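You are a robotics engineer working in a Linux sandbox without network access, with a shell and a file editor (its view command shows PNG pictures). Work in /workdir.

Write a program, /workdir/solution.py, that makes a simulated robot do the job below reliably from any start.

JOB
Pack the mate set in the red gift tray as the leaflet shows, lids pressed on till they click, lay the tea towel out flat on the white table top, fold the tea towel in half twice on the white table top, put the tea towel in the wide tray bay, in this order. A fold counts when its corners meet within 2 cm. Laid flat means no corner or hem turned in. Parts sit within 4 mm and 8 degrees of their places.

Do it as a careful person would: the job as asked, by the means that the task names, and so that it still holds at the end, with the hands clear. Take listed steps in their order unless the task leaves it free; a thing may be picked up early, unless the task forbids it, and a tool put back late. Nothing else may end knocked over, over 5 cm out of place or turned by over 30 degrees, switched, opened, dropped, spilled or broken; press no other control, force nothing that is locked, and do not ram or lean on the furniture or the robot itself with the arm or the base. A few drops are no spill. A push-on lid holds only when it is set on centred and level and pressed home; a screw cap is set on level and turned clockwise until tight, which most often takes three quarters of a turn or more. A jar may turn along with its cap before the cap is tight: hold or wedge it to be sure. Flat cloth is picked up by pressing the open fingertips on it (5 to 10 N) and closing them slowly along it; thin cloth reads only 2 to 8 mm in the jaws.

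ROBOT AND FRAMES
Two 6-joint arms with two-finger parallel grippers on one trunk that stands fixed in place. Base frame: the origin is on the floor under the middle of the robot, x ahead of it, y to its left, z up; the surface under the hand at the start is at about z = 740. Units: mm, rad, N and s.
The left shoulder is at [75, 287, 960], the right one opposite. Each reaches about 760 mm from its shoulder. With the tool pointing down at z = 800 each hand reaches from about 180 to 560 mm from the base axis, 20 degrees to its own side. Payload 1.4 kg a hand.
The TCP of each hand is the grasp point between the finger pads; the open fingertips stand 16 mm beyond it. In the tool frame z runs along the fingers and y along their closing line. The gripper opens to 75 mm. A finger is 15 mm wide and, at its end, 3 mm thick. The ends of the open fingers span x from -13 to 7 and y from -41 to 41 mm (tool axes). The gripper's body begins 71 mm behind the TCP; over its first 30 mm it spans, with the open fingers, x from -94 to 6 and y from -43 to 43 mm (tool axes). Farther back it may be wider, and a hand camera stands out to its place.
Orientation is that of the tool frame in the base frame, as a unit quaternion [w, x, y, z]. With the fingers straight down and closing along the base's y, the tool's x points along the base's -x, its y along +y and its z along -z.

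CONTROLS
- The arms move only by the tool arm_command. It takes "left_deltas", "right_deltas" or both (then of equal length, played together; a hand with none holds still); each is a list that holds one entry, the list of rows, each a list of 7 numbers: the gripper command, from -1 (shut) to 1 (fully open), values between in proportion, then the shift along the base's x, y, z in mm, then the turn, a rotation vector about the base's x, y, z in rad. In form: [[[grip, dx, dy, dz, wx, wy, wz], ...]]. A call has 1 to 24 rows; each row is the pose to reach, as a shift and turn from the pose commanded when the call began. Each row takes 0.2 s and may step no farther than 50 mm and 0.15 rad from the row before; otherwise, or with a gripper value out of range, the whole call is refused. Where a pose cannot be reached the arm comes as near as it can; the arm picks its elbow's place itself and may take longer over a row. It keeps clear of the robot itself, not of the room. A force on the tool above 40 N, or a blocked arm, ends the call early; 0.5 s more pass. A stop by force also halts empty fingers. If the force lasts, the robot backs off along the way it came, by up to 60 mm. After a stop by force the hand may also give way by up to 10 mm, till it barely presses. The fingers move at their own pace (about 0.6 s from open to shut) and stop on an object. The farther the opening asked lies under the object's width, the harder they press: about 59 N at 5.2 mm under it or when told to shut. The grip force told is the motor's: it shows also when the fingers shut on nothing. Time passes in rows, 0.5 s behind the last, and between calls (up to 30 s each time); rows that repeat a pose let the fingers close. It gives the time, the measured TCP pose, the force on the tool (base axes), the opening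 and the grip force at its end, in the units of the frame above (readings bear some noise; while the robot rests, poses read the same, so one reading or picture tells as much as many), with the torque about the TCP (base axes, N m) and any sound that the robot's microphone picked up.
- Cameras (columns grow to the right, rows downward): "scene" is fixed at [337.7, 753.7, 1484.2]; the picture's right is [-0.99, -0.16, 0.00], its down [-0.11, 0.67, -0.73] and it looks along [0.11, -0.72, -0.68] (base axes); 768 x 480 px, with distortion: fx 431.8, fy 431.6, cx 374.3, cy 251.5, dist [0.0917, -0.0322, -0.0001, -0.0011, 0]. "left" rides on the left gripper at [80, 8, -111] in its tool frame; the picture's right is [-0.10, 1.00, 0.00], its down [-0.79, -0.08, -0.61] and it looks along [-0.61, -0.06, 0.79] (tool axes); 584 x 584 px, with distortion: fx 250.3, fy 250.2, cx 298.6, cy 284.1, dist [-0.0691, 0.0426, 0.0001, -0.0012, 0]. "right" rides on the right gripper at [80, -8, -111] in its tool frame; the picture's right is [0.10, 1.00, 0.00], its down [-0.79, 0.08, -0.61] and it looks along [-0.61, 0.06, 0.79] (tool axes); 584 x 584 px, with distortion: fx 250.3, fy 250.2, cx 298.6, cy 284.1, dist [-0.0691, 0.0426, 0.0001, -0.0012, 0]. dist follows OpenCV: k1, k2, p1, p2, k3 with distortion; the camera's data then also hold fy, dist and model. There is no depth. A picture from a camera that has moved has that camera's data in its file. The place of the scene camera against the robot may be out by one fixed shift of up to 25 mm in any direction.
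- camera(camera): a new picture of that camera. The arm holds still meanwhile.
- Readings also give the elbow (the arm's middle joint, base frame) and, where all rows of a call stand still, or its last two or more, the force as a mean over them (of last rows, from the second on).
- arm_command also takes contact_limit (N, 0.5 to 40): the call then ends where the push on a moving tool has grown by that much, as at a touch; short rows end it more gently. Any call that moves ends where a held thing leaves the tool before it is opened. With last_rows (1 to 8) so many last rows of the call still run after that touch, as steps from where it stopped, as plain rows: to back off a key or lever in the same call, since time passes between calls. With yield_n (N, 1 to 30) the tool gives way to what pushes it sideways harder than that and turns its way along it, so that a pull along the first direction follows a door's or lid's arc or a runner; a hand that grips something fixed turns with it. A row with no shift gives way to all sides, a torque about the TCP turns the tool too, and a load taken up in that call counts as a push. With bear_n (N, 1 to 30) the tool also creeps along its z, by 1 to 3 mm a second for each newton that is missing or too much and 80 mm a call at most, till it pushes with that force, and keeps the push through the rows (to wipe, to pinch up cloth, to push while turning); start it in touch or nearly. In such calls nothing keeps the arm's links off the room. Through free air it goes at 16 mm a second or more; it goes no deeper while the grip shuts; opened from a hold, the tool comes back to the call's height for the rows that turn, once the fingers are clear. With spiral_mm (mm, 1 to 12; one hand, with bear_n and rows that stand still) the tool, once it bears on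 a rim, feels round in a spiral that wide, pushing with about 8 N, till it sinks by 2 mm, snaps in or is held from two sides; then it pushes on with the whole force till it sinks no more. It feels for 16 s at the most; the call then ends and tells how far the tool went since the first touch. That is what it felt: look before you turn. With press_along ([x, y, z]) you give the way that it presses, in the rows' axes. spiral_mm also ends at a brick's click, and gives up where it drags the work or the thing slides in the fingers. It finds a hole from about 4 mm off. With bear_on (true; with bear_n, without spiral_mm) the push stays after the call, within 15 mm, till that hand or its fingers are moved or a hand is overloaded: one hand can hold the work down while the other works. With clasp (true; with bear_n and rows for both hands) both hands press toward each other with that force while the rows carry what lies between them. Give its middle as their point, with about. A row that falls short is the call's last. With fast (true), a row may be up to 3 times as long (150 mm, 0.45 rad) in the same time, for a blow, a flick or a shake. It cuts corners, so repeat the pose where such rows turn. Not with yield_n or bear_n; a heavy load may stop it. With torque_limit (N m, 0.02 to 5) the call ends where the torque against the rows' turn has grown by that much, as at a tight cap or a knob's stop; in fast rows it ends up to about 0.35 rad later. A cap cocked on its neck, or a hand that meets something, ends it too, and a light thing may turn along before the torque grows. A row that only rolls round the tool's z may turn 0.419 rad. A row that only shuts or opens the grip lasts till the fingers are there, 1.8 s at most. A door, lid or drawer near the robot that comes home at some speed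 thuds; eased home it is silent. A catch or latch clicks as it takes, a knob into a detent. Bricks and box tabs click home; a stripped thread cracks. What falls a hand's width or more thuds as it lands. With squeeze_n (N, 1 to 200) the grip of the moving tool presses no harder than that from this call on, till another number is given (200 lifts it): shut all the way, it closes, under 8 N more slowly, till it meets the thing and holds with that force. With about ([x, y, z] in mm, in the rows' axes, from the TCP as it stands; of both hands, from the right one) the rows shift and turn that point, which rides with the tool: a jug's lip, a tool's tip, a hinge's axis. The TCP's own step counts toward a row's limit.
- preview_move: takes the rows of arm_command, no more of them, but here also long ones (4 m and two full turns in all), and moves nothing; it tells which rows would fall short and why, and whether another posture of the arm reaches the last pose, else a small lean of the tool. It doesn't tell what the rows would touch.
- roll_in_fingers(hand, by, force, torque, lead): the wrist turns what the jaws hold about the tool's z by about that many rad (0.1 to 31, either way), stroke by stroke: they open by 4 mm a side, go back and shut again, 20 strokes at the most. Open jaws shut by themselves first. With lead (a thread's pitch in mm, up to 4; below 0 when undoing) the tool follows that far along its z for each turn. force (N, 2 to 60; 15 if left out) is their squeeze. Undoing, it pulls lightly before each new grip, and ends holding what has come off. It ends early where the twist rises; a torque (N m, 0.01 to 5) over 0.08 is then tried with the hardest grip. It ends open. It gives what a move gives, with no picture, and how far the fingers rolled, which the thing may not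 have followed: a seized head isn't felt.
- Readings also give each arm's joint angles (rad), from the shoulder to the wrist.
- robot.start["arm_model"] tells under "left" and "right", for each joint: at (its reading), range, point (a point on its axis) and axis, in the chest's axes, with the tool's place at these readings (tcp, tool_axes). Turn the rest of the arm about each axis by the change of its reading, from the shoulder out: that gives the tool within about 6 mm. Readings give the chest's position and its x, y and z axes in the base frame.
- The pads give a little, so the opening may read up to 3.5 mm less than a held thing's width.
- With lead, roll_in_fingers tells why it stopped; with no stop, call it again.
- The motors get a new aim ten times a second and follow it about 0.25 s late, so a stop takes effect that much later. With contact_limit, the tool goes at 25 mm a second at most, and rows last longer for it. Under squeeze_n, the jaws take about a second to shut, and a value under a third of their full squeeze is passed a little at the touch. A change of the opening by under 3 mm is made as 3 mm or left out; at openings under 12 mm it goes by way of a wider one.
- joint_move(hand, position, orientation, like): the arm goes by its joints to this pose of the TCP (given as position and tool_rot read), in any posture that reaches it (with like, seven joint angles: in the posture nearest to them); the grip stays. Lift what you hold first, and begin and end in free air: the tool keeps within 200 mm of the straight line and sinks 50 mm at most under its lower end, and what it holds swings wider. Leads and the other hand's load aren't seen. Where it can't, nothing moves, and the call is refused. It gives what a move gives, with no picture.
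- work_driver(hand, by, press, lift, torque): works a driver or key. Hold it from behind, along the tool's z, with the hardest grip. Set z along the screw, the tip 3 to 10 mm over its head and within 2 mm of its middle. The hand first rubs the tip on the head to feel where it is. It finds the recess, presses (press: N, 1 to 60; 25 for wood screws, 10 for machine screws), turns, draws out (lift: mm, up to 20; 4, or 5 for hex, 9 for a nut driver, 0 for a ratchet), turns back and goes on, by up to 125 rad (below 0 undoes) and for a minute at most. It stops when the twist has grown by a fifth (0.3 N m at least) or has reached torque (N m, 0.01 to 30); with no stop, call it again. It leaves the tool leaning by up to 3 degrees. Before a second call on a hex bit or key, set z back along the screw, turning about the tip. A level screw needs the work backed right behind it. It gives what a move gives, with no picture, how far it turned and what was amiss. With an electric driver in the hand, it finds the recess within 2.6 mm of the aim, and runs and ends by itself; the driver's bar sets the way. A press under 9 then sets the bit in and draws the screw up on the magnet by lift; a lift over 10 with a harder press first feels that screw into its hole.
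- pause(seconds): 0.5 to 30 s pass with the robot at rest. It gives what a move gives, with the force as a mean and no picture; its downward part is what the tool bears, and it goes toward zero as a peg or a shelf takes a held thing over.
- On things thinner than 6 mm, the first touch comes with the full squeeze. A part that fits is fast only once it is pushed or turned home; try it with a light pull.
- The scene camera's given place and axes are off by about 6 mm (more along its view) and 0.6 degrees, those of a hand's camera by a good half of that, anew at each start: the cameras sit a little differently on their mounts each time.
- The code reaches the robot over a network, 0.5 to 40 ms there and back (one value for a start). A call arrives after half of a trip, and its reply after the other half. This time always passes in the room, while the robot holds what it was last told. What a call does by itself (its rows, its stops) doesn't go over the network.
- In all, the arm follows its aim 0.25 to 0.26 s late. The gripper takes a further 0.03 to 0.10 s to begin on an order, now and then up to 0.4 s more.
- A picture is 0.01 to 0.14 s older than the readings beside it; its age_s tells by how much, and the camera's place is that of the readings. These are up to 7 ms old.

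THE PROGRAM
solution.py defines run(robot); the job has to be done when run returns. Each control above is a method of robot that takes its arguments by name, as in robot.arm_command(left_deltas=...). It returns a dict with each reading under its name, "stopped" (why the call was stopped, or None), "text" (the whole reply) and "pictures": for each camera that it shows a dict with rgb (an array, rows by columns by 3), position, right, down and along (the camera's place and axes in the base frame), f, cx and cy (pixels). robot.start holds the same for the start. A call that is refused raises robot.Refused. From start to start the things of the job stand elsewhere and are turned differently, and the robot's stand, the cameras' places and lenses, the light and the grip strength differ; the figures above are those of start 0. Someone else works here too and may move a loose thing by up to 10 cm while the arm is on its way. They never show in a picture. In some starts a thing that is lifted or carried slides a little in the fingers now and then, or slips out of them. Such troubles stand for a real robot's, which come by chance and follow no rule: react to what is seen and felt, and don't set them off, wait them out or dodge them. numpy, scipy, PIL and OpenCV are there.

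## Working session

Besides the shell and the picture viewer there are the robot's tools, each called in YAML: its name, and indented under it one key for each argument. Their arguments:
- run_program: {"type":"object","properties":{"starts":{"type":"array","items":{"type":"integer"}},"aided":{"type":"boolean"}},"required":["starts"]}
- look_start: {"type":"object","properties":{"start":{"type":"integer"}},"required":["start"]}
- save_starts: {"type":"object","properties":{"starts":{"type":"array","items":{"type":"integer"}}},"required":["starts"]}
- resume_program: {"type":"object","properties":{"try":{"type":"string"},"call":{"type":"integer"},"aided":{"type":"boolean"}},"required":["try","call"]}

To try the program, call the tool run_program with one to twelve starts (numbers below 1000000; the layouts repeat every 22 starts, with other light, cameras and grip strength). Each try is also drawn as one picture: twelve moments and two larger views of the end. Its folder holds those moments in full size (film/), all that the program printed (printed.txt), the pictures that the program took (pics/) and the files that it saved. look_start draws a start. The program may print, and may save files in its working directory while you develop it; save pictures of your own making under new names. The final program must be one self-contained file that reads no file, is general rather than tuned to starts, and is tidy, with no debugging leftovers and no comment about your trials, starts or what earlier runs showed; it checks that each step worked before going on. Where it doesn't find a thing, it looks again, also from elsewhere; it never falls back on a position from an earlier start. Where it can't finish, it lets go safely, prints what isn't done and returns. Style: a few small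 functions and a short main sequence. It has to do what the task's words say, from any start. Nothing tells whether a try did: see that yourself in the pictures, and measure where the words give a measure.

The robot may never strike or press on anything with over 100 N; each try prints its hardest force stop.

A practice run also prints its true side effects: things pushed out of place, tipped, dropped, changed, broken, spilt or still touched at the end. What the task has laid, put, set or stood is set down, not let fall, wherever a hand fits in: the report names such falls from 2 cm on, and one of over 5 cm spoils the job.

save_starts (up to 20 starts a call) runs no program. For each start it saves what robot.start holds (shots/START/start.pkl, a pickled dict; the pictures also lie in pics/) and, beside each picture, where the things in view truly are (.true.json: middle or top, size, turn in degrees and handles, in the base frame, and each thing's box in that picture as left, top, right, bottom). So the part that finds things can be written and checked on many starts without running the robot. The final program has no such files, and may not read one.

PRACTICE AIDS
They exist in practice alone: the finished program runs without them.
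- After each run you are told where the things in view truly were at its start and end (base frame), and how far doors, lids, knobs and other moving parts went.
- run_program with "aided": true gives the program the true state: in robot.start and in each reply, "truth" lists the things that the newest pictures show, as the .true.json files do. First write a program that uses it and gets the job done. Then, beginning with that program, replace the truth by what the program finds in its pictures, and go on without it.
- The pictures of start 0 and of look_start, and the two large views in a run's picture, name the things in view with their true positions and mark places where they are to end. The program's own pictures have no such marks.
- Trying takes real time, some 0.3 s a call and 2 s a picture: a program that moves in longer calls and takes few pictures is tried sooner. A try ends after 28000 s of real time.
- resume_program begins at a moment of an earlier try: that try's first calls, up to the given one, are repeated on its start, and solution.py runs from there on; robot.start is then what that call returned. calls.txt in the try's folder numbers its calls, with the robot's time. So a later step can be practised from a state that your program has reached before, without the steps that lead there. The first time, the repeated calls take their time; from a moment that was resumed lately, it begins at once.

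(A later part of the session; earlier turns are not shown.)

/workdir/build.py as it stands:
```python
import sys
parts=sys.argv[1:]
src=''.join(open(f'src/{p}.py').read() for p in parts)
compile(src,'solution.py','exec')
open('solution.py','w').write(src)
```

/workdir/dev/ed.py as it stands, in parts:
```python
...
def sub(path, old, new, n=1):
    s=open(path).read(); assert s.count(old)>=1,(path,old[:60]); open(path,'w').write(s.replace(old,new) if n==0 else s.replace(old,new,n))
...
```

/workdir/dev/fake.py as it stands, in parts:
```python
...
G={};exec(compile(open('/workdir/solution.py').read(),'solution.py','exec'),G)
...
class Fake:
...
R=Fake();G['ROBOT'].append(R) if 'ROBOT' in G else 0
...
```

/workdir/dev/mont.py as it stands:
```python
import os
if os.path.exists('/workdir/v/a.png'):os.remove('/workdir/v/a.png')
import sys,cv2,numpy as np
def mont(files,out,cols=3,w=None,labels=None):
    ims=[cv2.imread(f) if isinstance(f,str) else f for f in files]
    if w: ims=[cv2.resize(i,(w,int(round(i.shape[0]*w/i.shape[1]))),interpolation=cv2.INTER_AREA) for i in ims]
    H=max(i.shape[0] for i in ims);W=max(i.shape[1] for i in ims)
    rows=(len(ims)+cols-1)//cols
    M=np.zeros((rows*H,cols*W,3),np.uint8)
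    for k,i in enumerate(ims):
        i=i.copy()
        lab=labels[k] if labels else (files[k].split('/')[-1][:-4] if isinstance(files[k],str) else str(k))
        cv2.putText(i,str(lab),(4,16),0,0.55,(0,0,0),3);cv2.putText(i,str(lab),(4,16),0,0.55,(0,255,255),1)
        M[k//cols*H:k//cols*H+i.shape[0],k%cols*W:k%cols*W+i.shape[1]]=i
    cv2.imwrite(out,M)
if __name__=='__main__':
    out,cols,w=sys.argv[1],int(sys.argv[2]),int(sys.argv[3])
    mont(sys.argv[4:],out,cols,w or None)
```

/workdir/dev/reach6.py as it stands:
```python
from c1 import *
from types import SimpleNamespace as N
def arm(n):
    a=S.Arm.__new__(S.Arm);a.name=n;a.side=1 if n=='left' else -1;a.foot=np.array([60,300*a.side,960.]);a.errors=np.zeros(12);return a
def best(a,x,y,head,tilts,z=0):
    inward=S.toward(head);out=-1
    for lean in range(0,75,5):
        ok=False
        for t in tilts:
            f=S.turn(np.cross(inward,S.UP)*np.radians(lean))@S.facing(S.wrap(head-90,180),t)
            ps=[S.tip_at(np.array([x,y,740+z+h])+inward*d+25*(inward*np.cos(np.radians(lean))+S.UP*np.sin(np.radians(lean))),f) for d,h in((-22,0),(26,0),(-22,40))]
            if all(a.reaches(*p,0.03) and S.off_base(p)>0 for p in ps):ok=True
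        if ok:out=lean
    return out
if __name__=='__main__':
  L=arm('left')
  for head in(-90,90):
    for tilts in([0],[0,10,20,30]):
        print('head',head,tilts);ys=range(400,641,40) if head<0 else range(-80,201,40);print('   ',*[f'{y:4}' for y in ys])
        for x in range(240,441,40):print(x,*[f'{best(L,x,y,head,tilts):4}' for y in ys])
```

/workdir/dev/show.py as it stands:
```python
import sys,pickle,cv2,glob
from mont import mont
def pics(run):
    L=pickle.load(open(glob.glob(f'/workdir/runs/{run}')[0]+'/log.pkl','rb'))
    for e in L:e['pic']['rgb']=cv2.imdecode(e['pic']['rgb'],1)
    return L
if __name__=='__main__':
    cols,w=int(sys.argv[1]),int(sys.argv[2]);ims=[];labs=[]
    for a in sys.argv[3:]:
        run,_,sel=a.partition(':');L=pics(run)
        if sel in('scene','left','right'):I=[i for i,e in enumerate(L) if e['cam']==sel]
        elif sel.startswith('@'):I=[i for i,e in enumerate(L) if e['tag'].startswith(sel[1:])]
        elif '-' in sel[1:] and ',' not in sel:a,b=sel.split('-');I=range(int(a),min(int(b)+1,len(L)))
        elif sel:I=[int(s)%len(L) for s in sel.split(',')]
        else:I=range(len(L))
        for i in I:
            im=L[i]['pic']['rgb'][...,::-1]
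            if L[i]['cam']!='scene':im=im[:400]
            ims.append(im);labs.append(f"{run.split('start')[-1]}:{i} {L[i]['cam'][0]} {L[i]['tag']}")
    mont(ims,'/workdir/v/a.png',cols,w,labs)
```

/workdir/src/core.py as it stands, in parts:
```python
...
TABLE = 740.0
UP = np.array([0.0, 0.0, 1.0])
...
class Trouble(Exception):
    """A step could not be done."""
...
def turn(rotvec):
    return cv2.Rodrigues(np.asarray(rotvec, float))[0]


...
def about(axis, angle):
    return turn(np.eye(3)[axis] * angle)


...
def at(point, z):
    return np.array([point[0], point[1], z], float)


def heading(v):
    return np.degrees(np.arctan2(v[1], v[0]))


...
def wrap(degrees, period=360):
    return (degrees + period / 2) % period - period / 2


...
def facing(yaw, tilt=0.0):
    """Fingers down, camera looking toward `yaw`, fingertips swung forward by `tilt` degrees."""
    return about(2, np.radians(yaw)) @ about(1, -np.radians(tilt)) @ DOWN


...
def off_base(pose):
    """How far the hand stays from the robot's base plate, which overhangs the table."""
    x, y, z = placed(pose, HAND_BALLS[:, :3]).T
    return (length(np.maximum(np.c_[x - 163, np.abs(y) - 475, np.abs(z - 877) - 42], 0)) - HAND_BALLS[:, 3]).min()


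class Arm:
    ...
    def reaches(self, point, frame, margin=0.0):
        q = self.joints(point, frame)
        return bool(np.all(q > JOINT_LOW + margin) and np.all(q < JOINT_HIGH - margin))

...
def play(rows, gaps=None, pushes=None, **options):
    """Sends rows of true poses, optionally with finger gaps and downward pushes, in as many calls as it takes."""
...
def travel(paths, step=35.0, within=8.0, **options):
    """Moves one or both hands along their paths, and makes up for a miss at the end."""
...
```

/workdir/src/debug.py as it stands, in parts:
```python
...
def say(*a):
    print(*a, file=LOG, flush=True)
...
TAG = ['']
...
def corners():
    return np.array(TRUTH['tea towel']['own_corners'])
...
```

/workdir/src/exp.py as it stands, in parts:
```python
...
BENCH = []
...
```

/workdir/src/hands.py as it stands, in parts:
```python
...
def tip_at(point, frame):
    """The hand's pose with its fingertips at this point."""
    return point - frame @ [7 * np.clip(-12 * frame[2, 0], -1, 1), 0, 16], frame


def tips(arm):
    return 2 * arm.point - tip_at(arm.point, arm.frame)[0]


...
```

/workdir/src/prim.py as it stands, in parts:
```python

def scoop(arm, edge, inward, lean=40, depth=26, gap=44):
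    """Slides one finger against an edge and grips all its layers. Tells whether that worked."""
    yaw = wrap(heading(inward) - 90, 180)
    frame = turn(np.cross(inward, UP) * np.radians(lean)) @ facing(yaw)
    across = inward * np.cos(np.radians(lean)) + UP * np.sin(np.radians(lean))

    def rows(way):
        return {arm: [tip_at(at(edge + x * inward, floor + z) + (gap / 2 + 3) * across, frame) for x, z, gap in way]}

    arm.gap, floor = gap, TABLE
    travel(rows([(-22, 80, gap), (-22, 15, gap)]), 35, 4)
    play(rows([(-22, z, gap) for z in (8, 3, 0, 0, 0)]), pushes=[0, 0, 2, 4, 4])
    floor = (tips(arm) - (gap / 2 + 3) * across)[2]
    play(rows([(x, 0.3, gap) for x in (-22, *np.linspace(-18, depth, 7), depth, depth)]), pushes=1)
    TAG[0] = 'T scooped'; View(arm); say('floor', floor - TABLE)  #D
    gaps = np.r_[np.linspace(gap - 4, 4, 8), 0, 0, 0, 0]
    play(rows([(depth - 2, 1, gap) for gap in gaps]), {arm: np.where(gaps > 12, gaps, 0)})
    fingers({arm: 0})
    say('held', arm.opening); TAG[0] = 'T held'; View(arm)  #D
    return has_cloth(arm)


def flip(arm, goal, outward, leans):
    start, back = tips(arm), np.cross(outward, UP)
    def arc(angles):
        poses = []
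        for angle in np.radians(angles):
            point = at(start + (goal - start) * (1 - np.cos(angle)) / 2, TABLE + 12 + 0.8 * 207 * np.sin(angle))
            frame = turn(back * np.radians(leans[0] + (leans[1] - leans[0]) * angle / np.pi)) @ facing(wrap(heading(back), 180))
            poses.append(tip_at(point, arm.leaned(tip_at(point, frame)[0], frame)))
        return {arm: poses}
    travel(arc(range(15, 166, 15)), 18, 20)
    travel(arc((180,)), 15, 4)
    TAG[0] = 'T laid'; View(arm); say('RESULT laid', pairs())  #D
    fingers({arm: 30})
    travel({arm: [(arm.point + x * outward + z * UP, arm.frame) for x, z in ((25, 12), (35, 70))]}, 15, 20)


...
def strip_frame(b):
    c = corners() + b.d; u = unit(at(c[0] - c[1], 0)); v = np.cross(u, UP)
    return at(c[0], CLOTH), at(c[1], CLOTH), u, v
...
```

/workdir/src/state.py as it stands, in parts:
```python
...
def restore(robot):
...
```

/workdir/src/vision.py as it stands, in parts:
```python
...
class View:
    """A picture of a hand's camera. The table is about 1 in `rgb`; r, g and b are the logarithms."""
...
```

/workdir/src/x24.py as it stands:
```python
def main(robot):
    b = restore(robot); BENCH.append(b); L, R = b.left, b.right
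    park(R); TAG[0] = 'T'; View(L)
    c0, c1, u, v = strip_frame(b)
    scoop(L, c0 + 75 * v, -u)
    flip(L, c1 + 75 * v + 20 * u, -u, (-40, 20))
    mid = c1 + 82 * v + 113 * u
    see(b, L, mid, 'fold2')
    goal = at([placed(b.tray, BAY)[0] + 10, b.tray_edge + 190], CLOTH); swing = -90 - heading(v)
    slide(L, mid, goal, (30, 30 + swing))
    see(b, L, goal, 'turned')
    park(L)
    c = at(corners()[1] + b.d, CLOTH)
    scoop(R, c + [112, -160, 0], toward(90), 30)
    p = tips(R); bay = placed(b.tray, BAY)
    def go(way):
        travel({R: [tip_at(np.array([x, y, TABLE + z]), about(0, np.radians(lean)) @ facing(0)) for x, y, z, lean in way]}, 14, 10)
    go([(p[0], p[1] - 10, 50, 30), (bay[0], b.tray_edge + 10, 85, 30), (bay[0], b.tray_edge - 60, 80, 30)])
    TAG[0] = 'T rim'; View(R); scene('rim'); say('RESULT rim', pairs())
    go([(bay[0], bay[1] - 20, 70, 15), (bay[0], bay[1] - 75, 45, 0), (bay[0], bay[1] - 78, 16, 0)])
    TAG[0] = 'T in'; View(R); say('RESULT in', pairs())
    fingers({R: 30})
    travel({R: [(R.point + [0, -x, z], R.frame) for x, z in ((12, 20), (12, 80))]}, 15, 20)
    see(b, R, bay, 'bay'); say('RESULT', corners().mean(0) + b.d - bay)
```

```bash
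cd /workdir/dev; sed -i "s/^from c1 import \*/from off import *\nS=load('core','vision','tray','towel','hands')/" reach6.py; python3 reach6.py
```

```text
head -90 [0]
     400  440  480  520  560  600  640
240   -1   -1   45   35   30   25   20
280   55   45   40   35   30   25   15
320   50   45   40   30   25   20   15
360   45   40   35   30   20   15   10
400   45   35   30   25   15   10    0
440   35   30   20   15    5    0   -1
head -90 [0, 10, 20, 30]
     400  440  480  520  560  600  640
240   -1   -1   55   50   40   35   30
280   55   45   55   50   45   35   30
320   65   65   55   50   45   35   30
360   70   65   55   50   45   35   30
400   70   65   55   50   45   35   25
440   70   65   55   50   40   30   20
head 90 [0]
     -80  -40    0   40   80  120  160  200
240   -1   -1   -1   -1   -1   -1   -1   -1
280   10   15   25   30   35   40   45   55
320    5   15   20   25   30   40   45   50
360    0   10   15   20   30   35   40   45
400   -1    0   10   15   25   30   35   45
440   -1   -1    0    5   15   20   30   35
head 90 [0, 10, 20, 30]
     -80  -40    0   40   80  120  160  200
240   -1   -1   -1   -1   -1   -1   -1   -1
280   10   15   25   30   35   40   45   55
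320   20   25   30   40   45   50   55   65
360   20   30   35   45   50   55   65   70
400   15   25   35   45   50   55   65   70
440   10   20   30   40   50   55   65   70
```

```bash
cd /workdir/dev; python3 - <<'E'
from ed import *
sub('prim','''    yaw = wrap(heading(inward) - 90, 180)
    frame = turn(np.cross(inward, UP) * np.radians(lean)) @ facing(yaw)
''','''    frame = slanted(arm, [edge + x * inward + z * UP for x, z in ((-5, 15), (45, 15), (-5, 60))], inward, lean)
''')
sub('prim','''def scoop(''','''def slanted(arm, points, ahead, lean):
    """A frame whose fingers lean toward `ahead` and close along it, swung forward as far as reaching these points demands."""
    for less, tilt in product(range(0, 41, 5), sorted(range(-30, 46, 5), key=abs)):
        frame = turn(np.cross(ahead, UP) * np.radians(lean - less)) @ facing(wrap(heading(ahead) - 90, 180), tilt)
        if all(arm.reaches(*pose, 0.04) and off_base(pose) > 0 for pose in (tip_at(point, frame) for point in points)):
            say('slanted', lean - less, tilt)  #D
            return frame
    raise Trouble(f"the {arm.name} hand cannot reach the towel")


def scoop(''')
sub('prim',"    start, back = tips(arm), np.cross(outward, UP)\n","    start, back, first = tips(arm), np.cross(outward, UP), arm.frame\n")
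sub('prim',"frame = turn(back * np.radians(leans[0] + (leans[1] - leans[0]) * angle / np.pi)) @ facing(wrap(heading(back), 180))","frame = turn(back * np.radians((leans[1] - leans[0]) * angle / np.pi)) @ first")
E
cat ed.py; cd ..; python3 - <<'E'
import numpy as np
o=np.array([0,-1.,0]);print(np.cross(o,[0,0,1.]))
E
sed -i 's/(-40, 20))/(0, -65))/' src/x24.py; python3 build.py core vision tray towel hands fold debug state exp prim x24; cat dev/fake.py | head -60
```

```text
import re,os
os.chdir('/workdir/src')
def sub(path, old, new, n=1):
    s=open(path).read(); assert s.count(old)>=1,(path,old[:60]); open(path,'w').write(s.replace(old,new) if n==0 else s.replace(old,new,n))
def fn(path, name, new):
    s=open(path).read(); m=re.search(rf'^def {name}\(.*?\n(?=\n\n\S|\Z)', s, re.S|re.M); assert m,name
    open(path,'w').write(s[:m.start()]+new.lstrip('\n')+s[m.end()+(0 if new else 2):])
[-1.  0.  0.]
"""a crude stand-in robot for dry runs of the towel code"""
import sys,pickle,numpy as np,cv2,os
from scipy.spatial.transform import Rotation as Ro
os.chdir('/tmp')
G={};exec(compile(open('/workdir/solution.py').read(),'solution.py','exec'),G)
at,toward,about=G['at'],G['toward'],G['about']
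class Fake:
    class Refused(Exception):pass
    def __init__(s):
        s.start=pickle.load(open('/workdir/shots/0/start.pkl','rb'));s.st={k:v for k,v in s.start.items()};s.t=0;s.calls=0
        s.mount={n:G['joined'](G['undone'](s.pose(n)),G['camera_pose'](s.start['pictures'][n])) for n in('left','right')}
        s.towel=(at([208,-70],742),about(2,np.pi/2)@about(0,np.pi));s.size=(460,345);s.rays={}
    def pose(s,n):
        w,x,y,z=s.st[n+'_tool_rot'];return np.array(s.st[n+'_position'],float),Ro.from_quat([x,y,z,w]).as_matrix()
    def reply(s):
        s.calls+=1;c=[G['placed'](s.towel,p).tolist() for p in([0,0,0],[460,0,0],[460,345,0],[0,345,0])]
        return dict(s.st,time_s=s.t,stopped=None,text='',truth=[dict(name='tea towel',own_corners=c,lies_open=1,top_z=745),dict(name='red gift tray',centre=[360,-390,757])])
    def arm_command(s,**k):
        for n in('left','right'):
            if n+'_deltas' in k:
                rows=np.array(k[n+'_deltas'][0]);assert 1<=len(rows)<=24 and np.isfinite(rows).all()
                p,f=s.pose(n);r=rows[-1];x,y,z,w=Ro.from_matrix(G['turn'](r[4:])@f).as_quat()
                s.st[n+'_position']=p+r[1:4];s.st[n+'_tool_rot']=[w,x,y,z];s.st[n+'_opening']=max(2,(r[0]+1)*37.5);s.st[n+'_grasp_force']=50*(r[0]<-.9)
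        s.t+=.5+.2*len(rows);return s.reply()
    def camera(s,camera):
        P=dict(s.start['pictures'][camera])
        if camera!='scene':
            p,f=G['joined'](s.pose(camera),s.mount[camera]);P.update(position=p,right=f[:,0],down=f[:,1],along=f[:,2])
            if camera not in s.rays:
                uv=np.stack(np.meshgrid(np.arange(584.),np.arange(584.)),-1).reshape(-1,1,2)
                s.rays[camera]=np.c_[cv2.undistortPoints(uv,np.array([[P['f'],0,P['cx']],[0,P['fy'],P['cy']],[0,0,1]]),np.array(P['dist'],float))[:,0],np.ones(len(uv))]
            d=s.rays[camera]@f.T;g=p+d*(742-p[2])/np.minimum(d[:,2:],-.01);x,y,_=G['placed'](G['undone'](s.towel),g).T
            on=(x>0)&(x<s.size[0])&(y>0)&(y<s.size[1]);e=np.minimum(x,460-x)
            gr=((e>18.6)&(e<34.6))|((e>46)&(e<53))|((e>80)&((((x-101.5+32.125)%64.25-32.125)/8.2)**2+(((y-48+41.5)%83-41.5)/15.8)**2<1))
            im=np.full((len(g),3),185,np.uint8);im[on]=200;im[on&gr]=(50,120,70);P['rgb']=im.reshape(584,584,3)
        return dict(s.reply(),pictures={camera:P})
R=Fake();G['ROBOT'].append(R) if 'ROBOT' in G else 0
class B:pass
b=B();b.left,b.right=G['Arm'](R,'left'),G['Arm'](R,'right');b.tray=np.array([360.,-390,740]),np.eye(3);b.tray_edge=-178;b.right_edge=-70;b.d=np.zeros(3)Traceback (most recent call last):
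  File "<stdin>", line 2, in <module>
  File "/workdir/dev/ed.py", line 4, in sub
    s=open(path).read(); assert s.count(old)>=1,(path,old[:60]); open(path,'w').write(s.replace(old,new) if n==0 else s.replace(old,new,n))
      ~~~~^^^^^^
FileNotFoundError: [Errno 2] No such file or directory: 'prim'
```

```bash
cd /workdir/dev; python3 - <<'E'
from ed import *
sub('prim.py','''    yaw = wrap(heading(inward) - 90, 180)
    frame = turn(np.cross(inward, UP) * np.radians(lean)) @ facing(yaw)
''','''    frame = slanted(arm, [edge + x * inward + z * UP for x, z in ((-5, 15), (45, 15), (-5, 60))], inward, lean)
    lean = np.degrees(np.arcsin(abs(frame[2, 1])))
''')
sub('prim.py','''def scoop(''','''def slanted(arm, points, ahead, lean):
    """A frame whose fingers lean toward `ahead` and close along it, swung forward as far as reaching these points demands."""
    for less, tilt in product(range(0, 41, 5), sorted(range(-30, 46, 5), key=abs)):
        frame = turn(np.cross(ahead, UP) * np.radians(lean - less)) @ facing(wrap(heading(ahead) - 90, 180), tilt)
        if all(arm.reaches(*pose, 0.04) and off_base(pose) > 0 for pose in (tip_at(point, frame) for point in points)):
            say('slanted', lean - less, tilt)  #D
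            return frame
    raise Trouble(f"the {arm.name} hand cannot reach the towel")


def scoop(''')
sub('prim.py',"    start, back = tips(arm), np.cross(outward, UP)\n","    start, back, first = tips(arm), np.cross(outward, UP), arm.frame\n")
sub('prim.py',"frame = turn(back * np.radians(leans[0] + (leans[1] - leans[0]) * angle / np.pi)) @ facing(wrap(heading(back), 180))","frame = turn(back * np.radians((leans[1] - leans[0]) * angle / np.pi)) @ first")
E
cat > dry6.py <<'E'
from fake import *
import json
C=json.loads(sys.argv[1]) if len(sys.argv)>1 else [[345, 503, 741], [298, 27, 741], [289, 25, 743], [339, 497, 746]]
old=Fake.reply
def reply(s):
    r=old(s);r['truth'][0]['own_corners']=C;return r
Fake.reply=reply
G['main'](R);print(R.t,R.calls);G['LOG'].flush();os.system("grep 'slanted' /tmp/log.txt")
E
cd ..; python3 build.py core vision tray towel hands fold debug state exp prim x24; cd dev; python3 dry6.py
```

```text
slanted 40 20
slanted 30 0
75.89999999999999 47
```

resume_program:
  try: "039_start1"
  call: 143
  aided: true

```text
start 1: the program ran to its end; ended at 298 s after 42 calls; force stops 0; side effects: none; picture: runs/043_start1/film.png
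truly, at the start (base frame, mm): green yerba tin middle [655.0, -244.0, 787.0], turned -5.0 degrees; pink sugar tin middle [600.0, -325.0, 789.0], turned -90.0 degrees; orange coffee tin middle [634.0, -424.0, 789.0], turned -105.0 degrees; wooden mate cup middle [594.0, -520.0, 785.0], turned 111.0 degrees; steel drinking straw middle [517.0, -459.0, 770.0], turned -90.0 degrees; green tin lid middle [518.0, -165.0, 754.0], turned -90.0 degrees; pink tin lid middle [518.0, -245.0, 754.0], turned -90.0 degrees; orange tin lid middle [518.0, -325.0, 754.0], turned -90.0 degrees; tea towel middle [335.0, 210.0, 766.0], its own corners [[324.0, 186.0, 741.0], [463.0, 234.0, 741.0], [404.0, 150.0, 759.0], [213.0, 160.0, 741.0]], 16% lying open; white table top top [520.0, -40.0, 740.0], turned -90.0 degrees; wide tray bay top [310.0, -251.0, 745.0], turned -90.0 degrees; red gift tray middle [310.0, -340.0, 757.0], turned -90.0 degrees; mate set board middle [560.0, -340.0, 758.0], turned -90.0 degrees
truly, at the end (base frame, mm): green yerba tin middle [655.0, -244.0, 787.0], turned -5.0 degrees; pink sugar tin middle [600.0, -325.0, 789.0], turned -90.0 degrees; orange coffee tin middle [634.0, -424.0, 789.0], turned -105.0 degrees; wooden mate cup middle [594.0, -520.0, 785.0], turned 111.0 degrees; steel drinking straw middle [517.0, -459.0, 770.0], turned -90.0 degrees; green tin lid middle [518.0, -165.0, 754.0], turned -90.0 degrees; pink tin lid middle [518.0, -245.0, 754.0], turned -90.0 degrees; orange tin lid middle [518.0, -325.0, 754.0], turned -90.0 degrees; tea towel middle [350.0, 83.0, 748.0], its own corners [[417.0, 53.0, 752.0], [206.0, 111.0, 741.0], [200.0, 120.0, 743.0], [354.0, 68.0, 747.0]], 26% lying open; white table top top [520.0, -40.0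, 740.0], turned -90.0 degrees; wide tray bay top [310.0, -251.0, 745.0], turned -90.0 degrees; red gift tray middle [310.0, -340.0, 757.0], turned -90.0 degrees; mate set board middle [560.0, -340.0, 758.0], turned -90.0 degrees
```

```bash
cd /workdir/dev; grep "^RESULT\|^held\|Error\|Trouble\|>>" ../runs/043_start1/log.txt | cut -c1-150 | head -60; python3 show.py 4 380 043_start1:1-15
```

```text
held 1.8
RESULT laid 03:[35,53,-13] 12:[9,2,-2] 32:[106,131,20] max 232
RESULT fold2 03:[35,52,-12] 12:[10,2,-2] 32:[107,132,19] max 233 790.0 [298.  27. 741.]
RESULT turned 03:[63,-16,5] 12:[6,-9,-2] 32:[154,-51,4] max 227 789.0 [206. 111. 741.]
held 0.0
RESULT rim 03:[63,-15,5] 12:[6,-9,-2] 32:[154,-52,4] max 227
RESULT in 03:[63,-15,5] 12:[6,-9,-2] 32:[154,-52,4] max 227
RESULT bay 03:[63,-15,5] 12:[6,-9,-2] 32:[154,-52,4] max 227 789.0 [206. 111. 741.]
RESULT [-15.8 339.    0.8]
```

View /workdir/v/a.png

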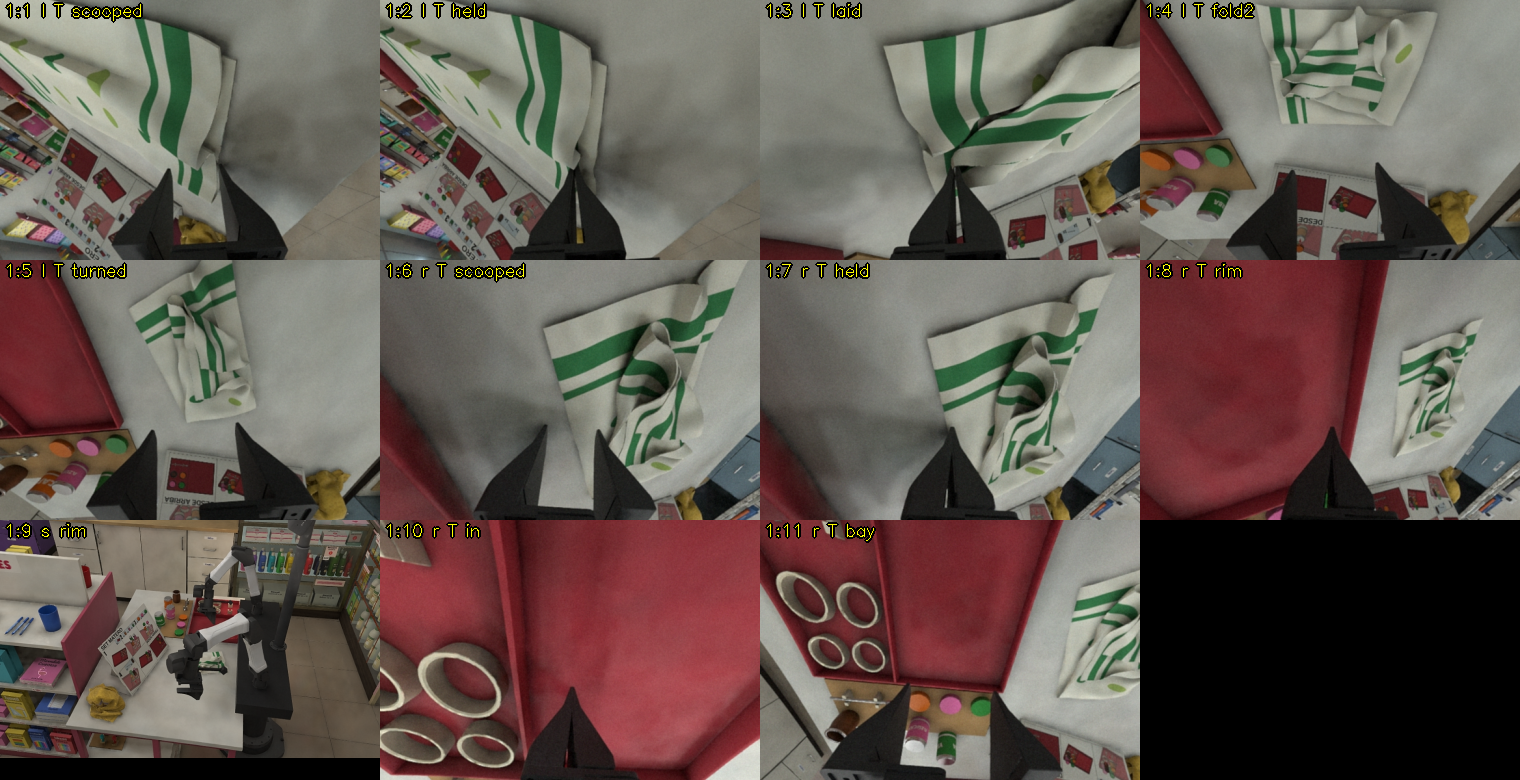

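```bash
cd /workdir; cat > src/x25.py <<'E'
def scoop2(arm, edge, inward, lean, tilt, push, depth=24, gap=40):
    frame = turn(np.cross(inward, UP) * np.radians(lean)) @ facing(wrap(heading(inward) - 90, 180), tilt)
    across = inward * np.cos(np.radians(lean)) + UP * np.sin(np.radians(lean))
    def rows(way):
        return {arm: [tip_at(at(edge + x * inward, floor + z) + (gap / 2 + 1) * across, frame) for x, z, gap in way]}
    arm.gap, floor = gap, TABLE
    travel(rows([(-18, 50, gap), (-18, 12, gap)]), 35, 5)
    play(rows([(-18, z, gap) for z in (6, 2, 0, 0, 0)]), pushes=[0, 0, 2, 4, 4])
    floor = (tips(arm) - (gap / 2 + 1) * across)[2]
    play(rows([(x, 0, gap) for x in (*np.linspace(-14, depth, 7), depth, depth)]), pushes=push)
    View(arm); a = corners()
    gaps = np.r_[np.linspace(gap - 4, 4, 6), 0, 0, 0]
    play(rows([(depth - 2, 1, gap) for gap in gaps]) , {arm: np.where(gaps > 12, gaps, 0)})
    play(rows([(depth - 2, z, 0) for z in (5, 15, 15)]))
    View(arm); op = arm.opening; c = corners()
    play(rows([(depth - 2, 4, 0), (depth - 2, 3, 14), (depth - 2, 3, 28), (depth - 2, 3, 28), (5, 3, 28), (-15, 4, 28), (-25, 30, 28)]), {arm: [0, 14, 28, 28, 28, 28, 28]})
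    return a, c, op
def main(robot):
    b = restore(robot); BENCH.append(b); L, R = b.left, b.right
    TAG[0] = 'T'; View(L)
    for arm, lean, tilt, push, swing in ((L, 40, 20, 2, 0), (R, 40, 0, 2, 0), (L, 30, 20, 2, 0), (R, 40, 20, 2, 0), (L, 50, 30, 2, 0), (R, 55, 0, 2, 0), (L, 40, 20, 4, 30), (R, 40, -15, 2, 0)):
        c0, c1, u, v = strip_frame(b); before = corners(); k = [0, 3] if arm is L else [1, 2]
        inward = about(2, np.radians(swing * arm.side)) @ (-u * arm.side)
        TAG[0] = f'T {lean} {tilt} {push} {swing}'
        a, c, op = scoop2(arm, (c0 if arm is L else c1) + 18 * v * (swing == 0) + 8 * v * (swing != 0), inward, lean, tilt, push)
        View(arm)
        say('RESULT', arm.name, lean, tilt, push, swing, 'op', op, 'in', (a - before)[k].astype(int).tolist(), 'up', (c - before)[k].astype(int).tolist(), 'after', (corners() - before)[k].astype(int).tolist())
E
python3 build.py core vision tray towel hands fold debug state exp prim x25; cd dev; python3 dry6.py
```

```text
114.0 97
```

resume_program:
  try: "039_start1"
  call: 143
  aided: true

```text
start 1: the program ran to its end; ended at 320 s after 78 calls; force stops 2, the hardest at 40 N; side effects: none; picture: runs/044_start1/film.png
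truly, at the start (base frame, mm): green yerba tin middle [655.0, -244.0, 787.0], turned -5.0 degrees; pink sugar tin middle [600.0, -325.0, 789.0], turned -90.0 degrees; orange coffee tin middle [634.0, -424.0, 789.0], turned -105.0 degrees; wooden mate cup middle [594.0, -520.0, 785.0], turned 111.0 degrees; steel drinking straw middle [517.0, -459.0, 770.0], turned -90.0 degrees; green tin lid middle [518.0, -165.0, 754.0], turned -90.0 degrees; pink tin lid middle [518.0, -245.0, 754.0], turned -90.0 degrees; orange tin lid middle [518.0, -325.0, 754.0], turned -90.0 degrees; tea towel middle [335.0, 210.0, 766.0], its own corners [[324.0, 186.0, 741.0], [463.0, 234.0, 741.0], [404.0, 150.0, 759.0], [213.0, 160.0, 741.0]], 16% lying open; white table top top [520.0, -40.0, 740.0], turned -90.0 degrees; wide tray bay top [310.0, -251.0, 745.0], turned -90.0 degrees; red gift tray middle [310.0, -340.0, 757.0], turned -90.0 degrees; mate set board middle [560.0, -340.0, 758.0], turned -90.0 degrees
truly, at the end (base frame, mm): green yerba tin middle [655.0, -244.0, 787.0], turned -5.0 degrees; pink sugar tin middle [600.0, -325.0, 789.0], turned -90.0 degrees; orange coffee tin middle [634.0, -424.0, 789.0], turned -105.0 degrees; wooden mate cup middle [594.0, -520.0, 785.0], turned 111.0 degrees; steel drinking straw middle [517.0, -459.0, 770.0], turned -90.0 degrees; green tin lid middle [518.0, -165.0, 754.0], turned -90.0 degrees; pink tin lid middle [518.0, -245.0, 754.0], turned -90.0 degrees; orange tin lid middle [518.0, -325.0, 754.0], turned -90.0 degrees; tea towel middle [382.0, 274.0, 743.0], its own corners [[345.0, 519.0, 741.0], [281.0, 45.0, 741.0], [247.0, 70.0, 741.0], [328.0, 518.0, 744.0]], 51% lying open; white table top top [520.0, -40.0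, 740.0], turned -90.0 degrees; wide tray bay top [310.0, -251.0, 745.0], turned -90.0 degrees; red gift tray middle [310.0, -340.0, 757.0], turned -90.0 degrees; mate set leaflet middle [704.0, 138.0, 873.0], turned -105.0 degrees; yellow t-shirt middle [783.0, 430.0, 772.0], its own corners (two of the hem, then the upper outer ends) [[704.0, 425.0, 741.0], [776.0, 433.0, 741.0], [832.0, 331.0, 741.0], [728.0, 506.0, 741.0]], the middle of its top edge [867.0, 407.0, 745.0], 21% lying open
```

```bash
cd /workdir/dev; grep "^RESULT\|^held\|Error\|Trouble\|>>" ../runs/044_start1/log.txt | cut -c1-190 | head -60; cat > crop.py <<'E'
"""crop.py cols run:i,j,..|a-b : close-ups round the fingertips"""
from show import *
ims=[];labs=[]
for a in sys.argv[2:]:
    run,_,sel=a.partition(':');L=pics(run)
    I=[i for i,e in enumerate(L) if e['tag'].startswith(sel[1:])] if sel[0]=='@' else range(int(sel.split('-')[0]),min(int(sel.split('-')[1])+1,len(L))) if '-' in sel else map(int,sel.split(','))
    for i in I:
        if L[i]['cam']!='scene':ims.append(np.ascontiguousarray(L[i]['pic']['rgb'][130:330,180:420,::-1]));labs.append(f"{run.split('start')[-1]}:{i} {L[i]['cam'][0]} {L[i]['tag'][2:]}")
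mont(ims,'/workdir/v/a.png',int(sys.argv[1]),260,labs)
E
python3 crop.py 6 044_start1:1-24
```

```text
RESULT left 40 20 2 0 op 2.0 in [[0, 0, 0], [0, 0, 0]] up [[1, 1, 0], [5, -1, 14]] after [[3, 18, 0], [2, 23, 0]]
    >> ['stopped in row 8 (right hand): the force on the tool passed its limit at 40 N (the readings are from after the']
RESULT right 40 0 2 0 op 1.1 in [[0, 0, 0], [0, 0, 0]] up [[1, 2, 0], [1, 17, -2]] after [[1, 1, 0], [-3, 9, -2]]
RESULT left 30 20 2 0 op 2.2 in [[0, 0, 0], [0, 0, 0]] up [[1, 5, 0], [7, -4, 17]] after [[2, 10, 0], [-3, 9, -1]]
    >> ["right hand out of reach, approached as far as the arm can: row 3 (row 3: the arm would meet the robot's body; "]
RESULT right 40 20 2 0 op 1.8 in [[5, 16, 0], [-2, 8, 0]] up [[-2, 5, 0], [-7, 4, 0]] after [[-3, -1, 0], [-13, 4, 0]]
RESULT left 50 30 2 0 op 2.0 in [[0, 0, 0], [0, 0, 0]] up [[0, -3, 0], [0, -1, 5]] after [[4, 1, 0], [0, 1, 0]]
    >> ['stopped in row 5 (right hand): the force on the tool passed its limit at 40 N (the readings are from after the']
RESULT right 55 0 2 0 op 0.0 in [[0, 0, 0], [0, 0, 0]] up [[0, 0, 0], [-1, 9, 0]] after [[0, -2, 0], [-8, 5, 0]]
RESULT left 40 20 4 30 op 2.0 in [[0, 0, 0], [0, 0, 0]] up [[-1, 0, 0], [-2, 1, -3]] after [[-3, 3, 0], [-5, 4, -1]]
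RESULT right 40 -15 2 0 op 1.5 in [[0, 0, 0], [0, 0, 0]] up [[-3, -2, 0], [-2, 6, 0]] after [[-8, -20, 0], [-8, -16, 0]]Traceback (most recent call last):
  File "/workdir/dev/crop.py", line 8, in <module>
    if L[i]['cam']!='scene':ims.append(np.ascontiguousarray(L[i]['pic']['rgb'][130:330,180:420,::-1]));labs.append(f"{run.split('start')[-1]}:{i} {L[i]['cam'][0]} {L[i]['tag'][2:]}")
                                       ^^
NameError: name 'np' is not defined
```

View /workdir/v/a.png

```text
The path /workdir/v/a.png does not exist. Please provide a valid path.
```

```bash
cd /workdir; ls; ls src dev; wc -l src/*.py; cat dev/crop.py
```

```text
build.py
dev
pics
runs
shots
solution.py
src
start0
v
dev:
c1.py
ch1.py
ch2.py
ch3.py
ch4.py
ch5.py
chain.py
crop.py
cz.py
dry.py
dry2.py
dry3.py
dry4.py
dry5.py
dry6.py
e1.py
ears.py
ed.py
fake.py
fing.py
fit1.py
fit2.pkl
fit2.py
fit3.py
g1.py
g2.py
g3.py
h2.py
h3.py
heap.py
k1.pkl
k1.py
k2.py
k3.py
kin.py
l1.py
l2.py
lean.pkl
lg.sh
lib0.py
ln.py
m1.py
m2.py
m3.py
mont.py
off.py
p1.py
r1.py
r2.py
reach6.py
s1.py
s2.py
s3.py
sc.py
show.py
state.py
sum.py
sum2.py
t1.py
t2.py
top.py
vis.py
w1.py
w2.py
w3.py
w4.py
z.py
zc.py
zk.py
zs.py
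zz.py

src:
core.py
debug.py
exp.py
fold.py
fold_v2.py
fold_v3.py
fold_v4.py
fold_v5.py
hands.py
hands_old.py
hands_v2.py
hands_v3.py
hands_v4.py
hands_v5.py
pack.py
parts.py
prim.py
state.py
towel.py
towel_v2.py
tray.py
vision.py
x1.py
x10.py
x11.py
x12.py
x13.py
x14.py
x15.py
x16.py
x17.py
x18.py
x19.py
x2.py
x20.py
x21.py
x22.py
x23.py
x24.py
x25.py
x3.py
x4.py
x5.py
x6.py
x7.py
x8.py
x9.py
   288 src/core.py
    56 src/debug.py
    29 src/exp.py
   124 src/fold.py
    74 src/fold_v2.py
   145 src/fold_v3.py
   153 src/fold_v4.py
   152 src/fold_v5.py
   386 src/hands.py
   210 src/hands_old.py
   309 src/hands_v2.py
   380 src/hands_v3.py
   378 src/hands_v4.py
   370 src/hands_v5.py
   318 src/pack.py
   130 src/parts.py
    68 src/prim.py
    16 src/state.py
   113 src/towel.py
    89 src/towel_v2.py
   127 src/tray.py
   138 src/vision.py
    52 src/x1.py
    67 src/x10.py
    45 src/x11.py
    24 src/x12.py
    39 src/x13.py
    23 src/x14.py
    28 src/x15.py
     6 src/x16.py
     8 src/x17.py
     6 src/x18.py
     4 src/x19.py
    70 src/x2.py
     4 src/x20.py
     8 src/x21.py
    27 src/x22.py
    35 src/x23.py
    24 src/x24.py
    27 src/x25.py
    18 src/x3.py
    14 src/x4.py
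    67 src/x5.py
    65 src/x6.py
    43 src/x7.py
    46 src/x8.py
    29 src/x9.py
  4832 total
"""crop.py cols run:i,j,..|a-b : close-ups round the fingertips"""
from show import *
ims=[];labs=[]
for a in sys.argv[2:]:
    run,_,sel=a.partition(':');L=pics(run)
    I=[i for i,e in enumerate(L) if e['tag'].startswith(sel[1:])] if sel[0]=='@' else range(int(sel.split('-')[0]),min(int(sel.split('-')[1])+1,len(L))) if '-' in sel else map(int,sel.split(','))
    for i in I:
        if L[i]['cam']!='scene':ims.append(np.ascontiguousarray(L[i]['pic']['rgb'][130:330,180:420,::-1]));labs.append(f"{run.split('start')[-1]}:{i} {L[i]['cam'][0]} {L[i]['tag'][2:]}")
mont(ims,'/workdir/v/a.png',int(sys.argv[1]),260,labs)
```

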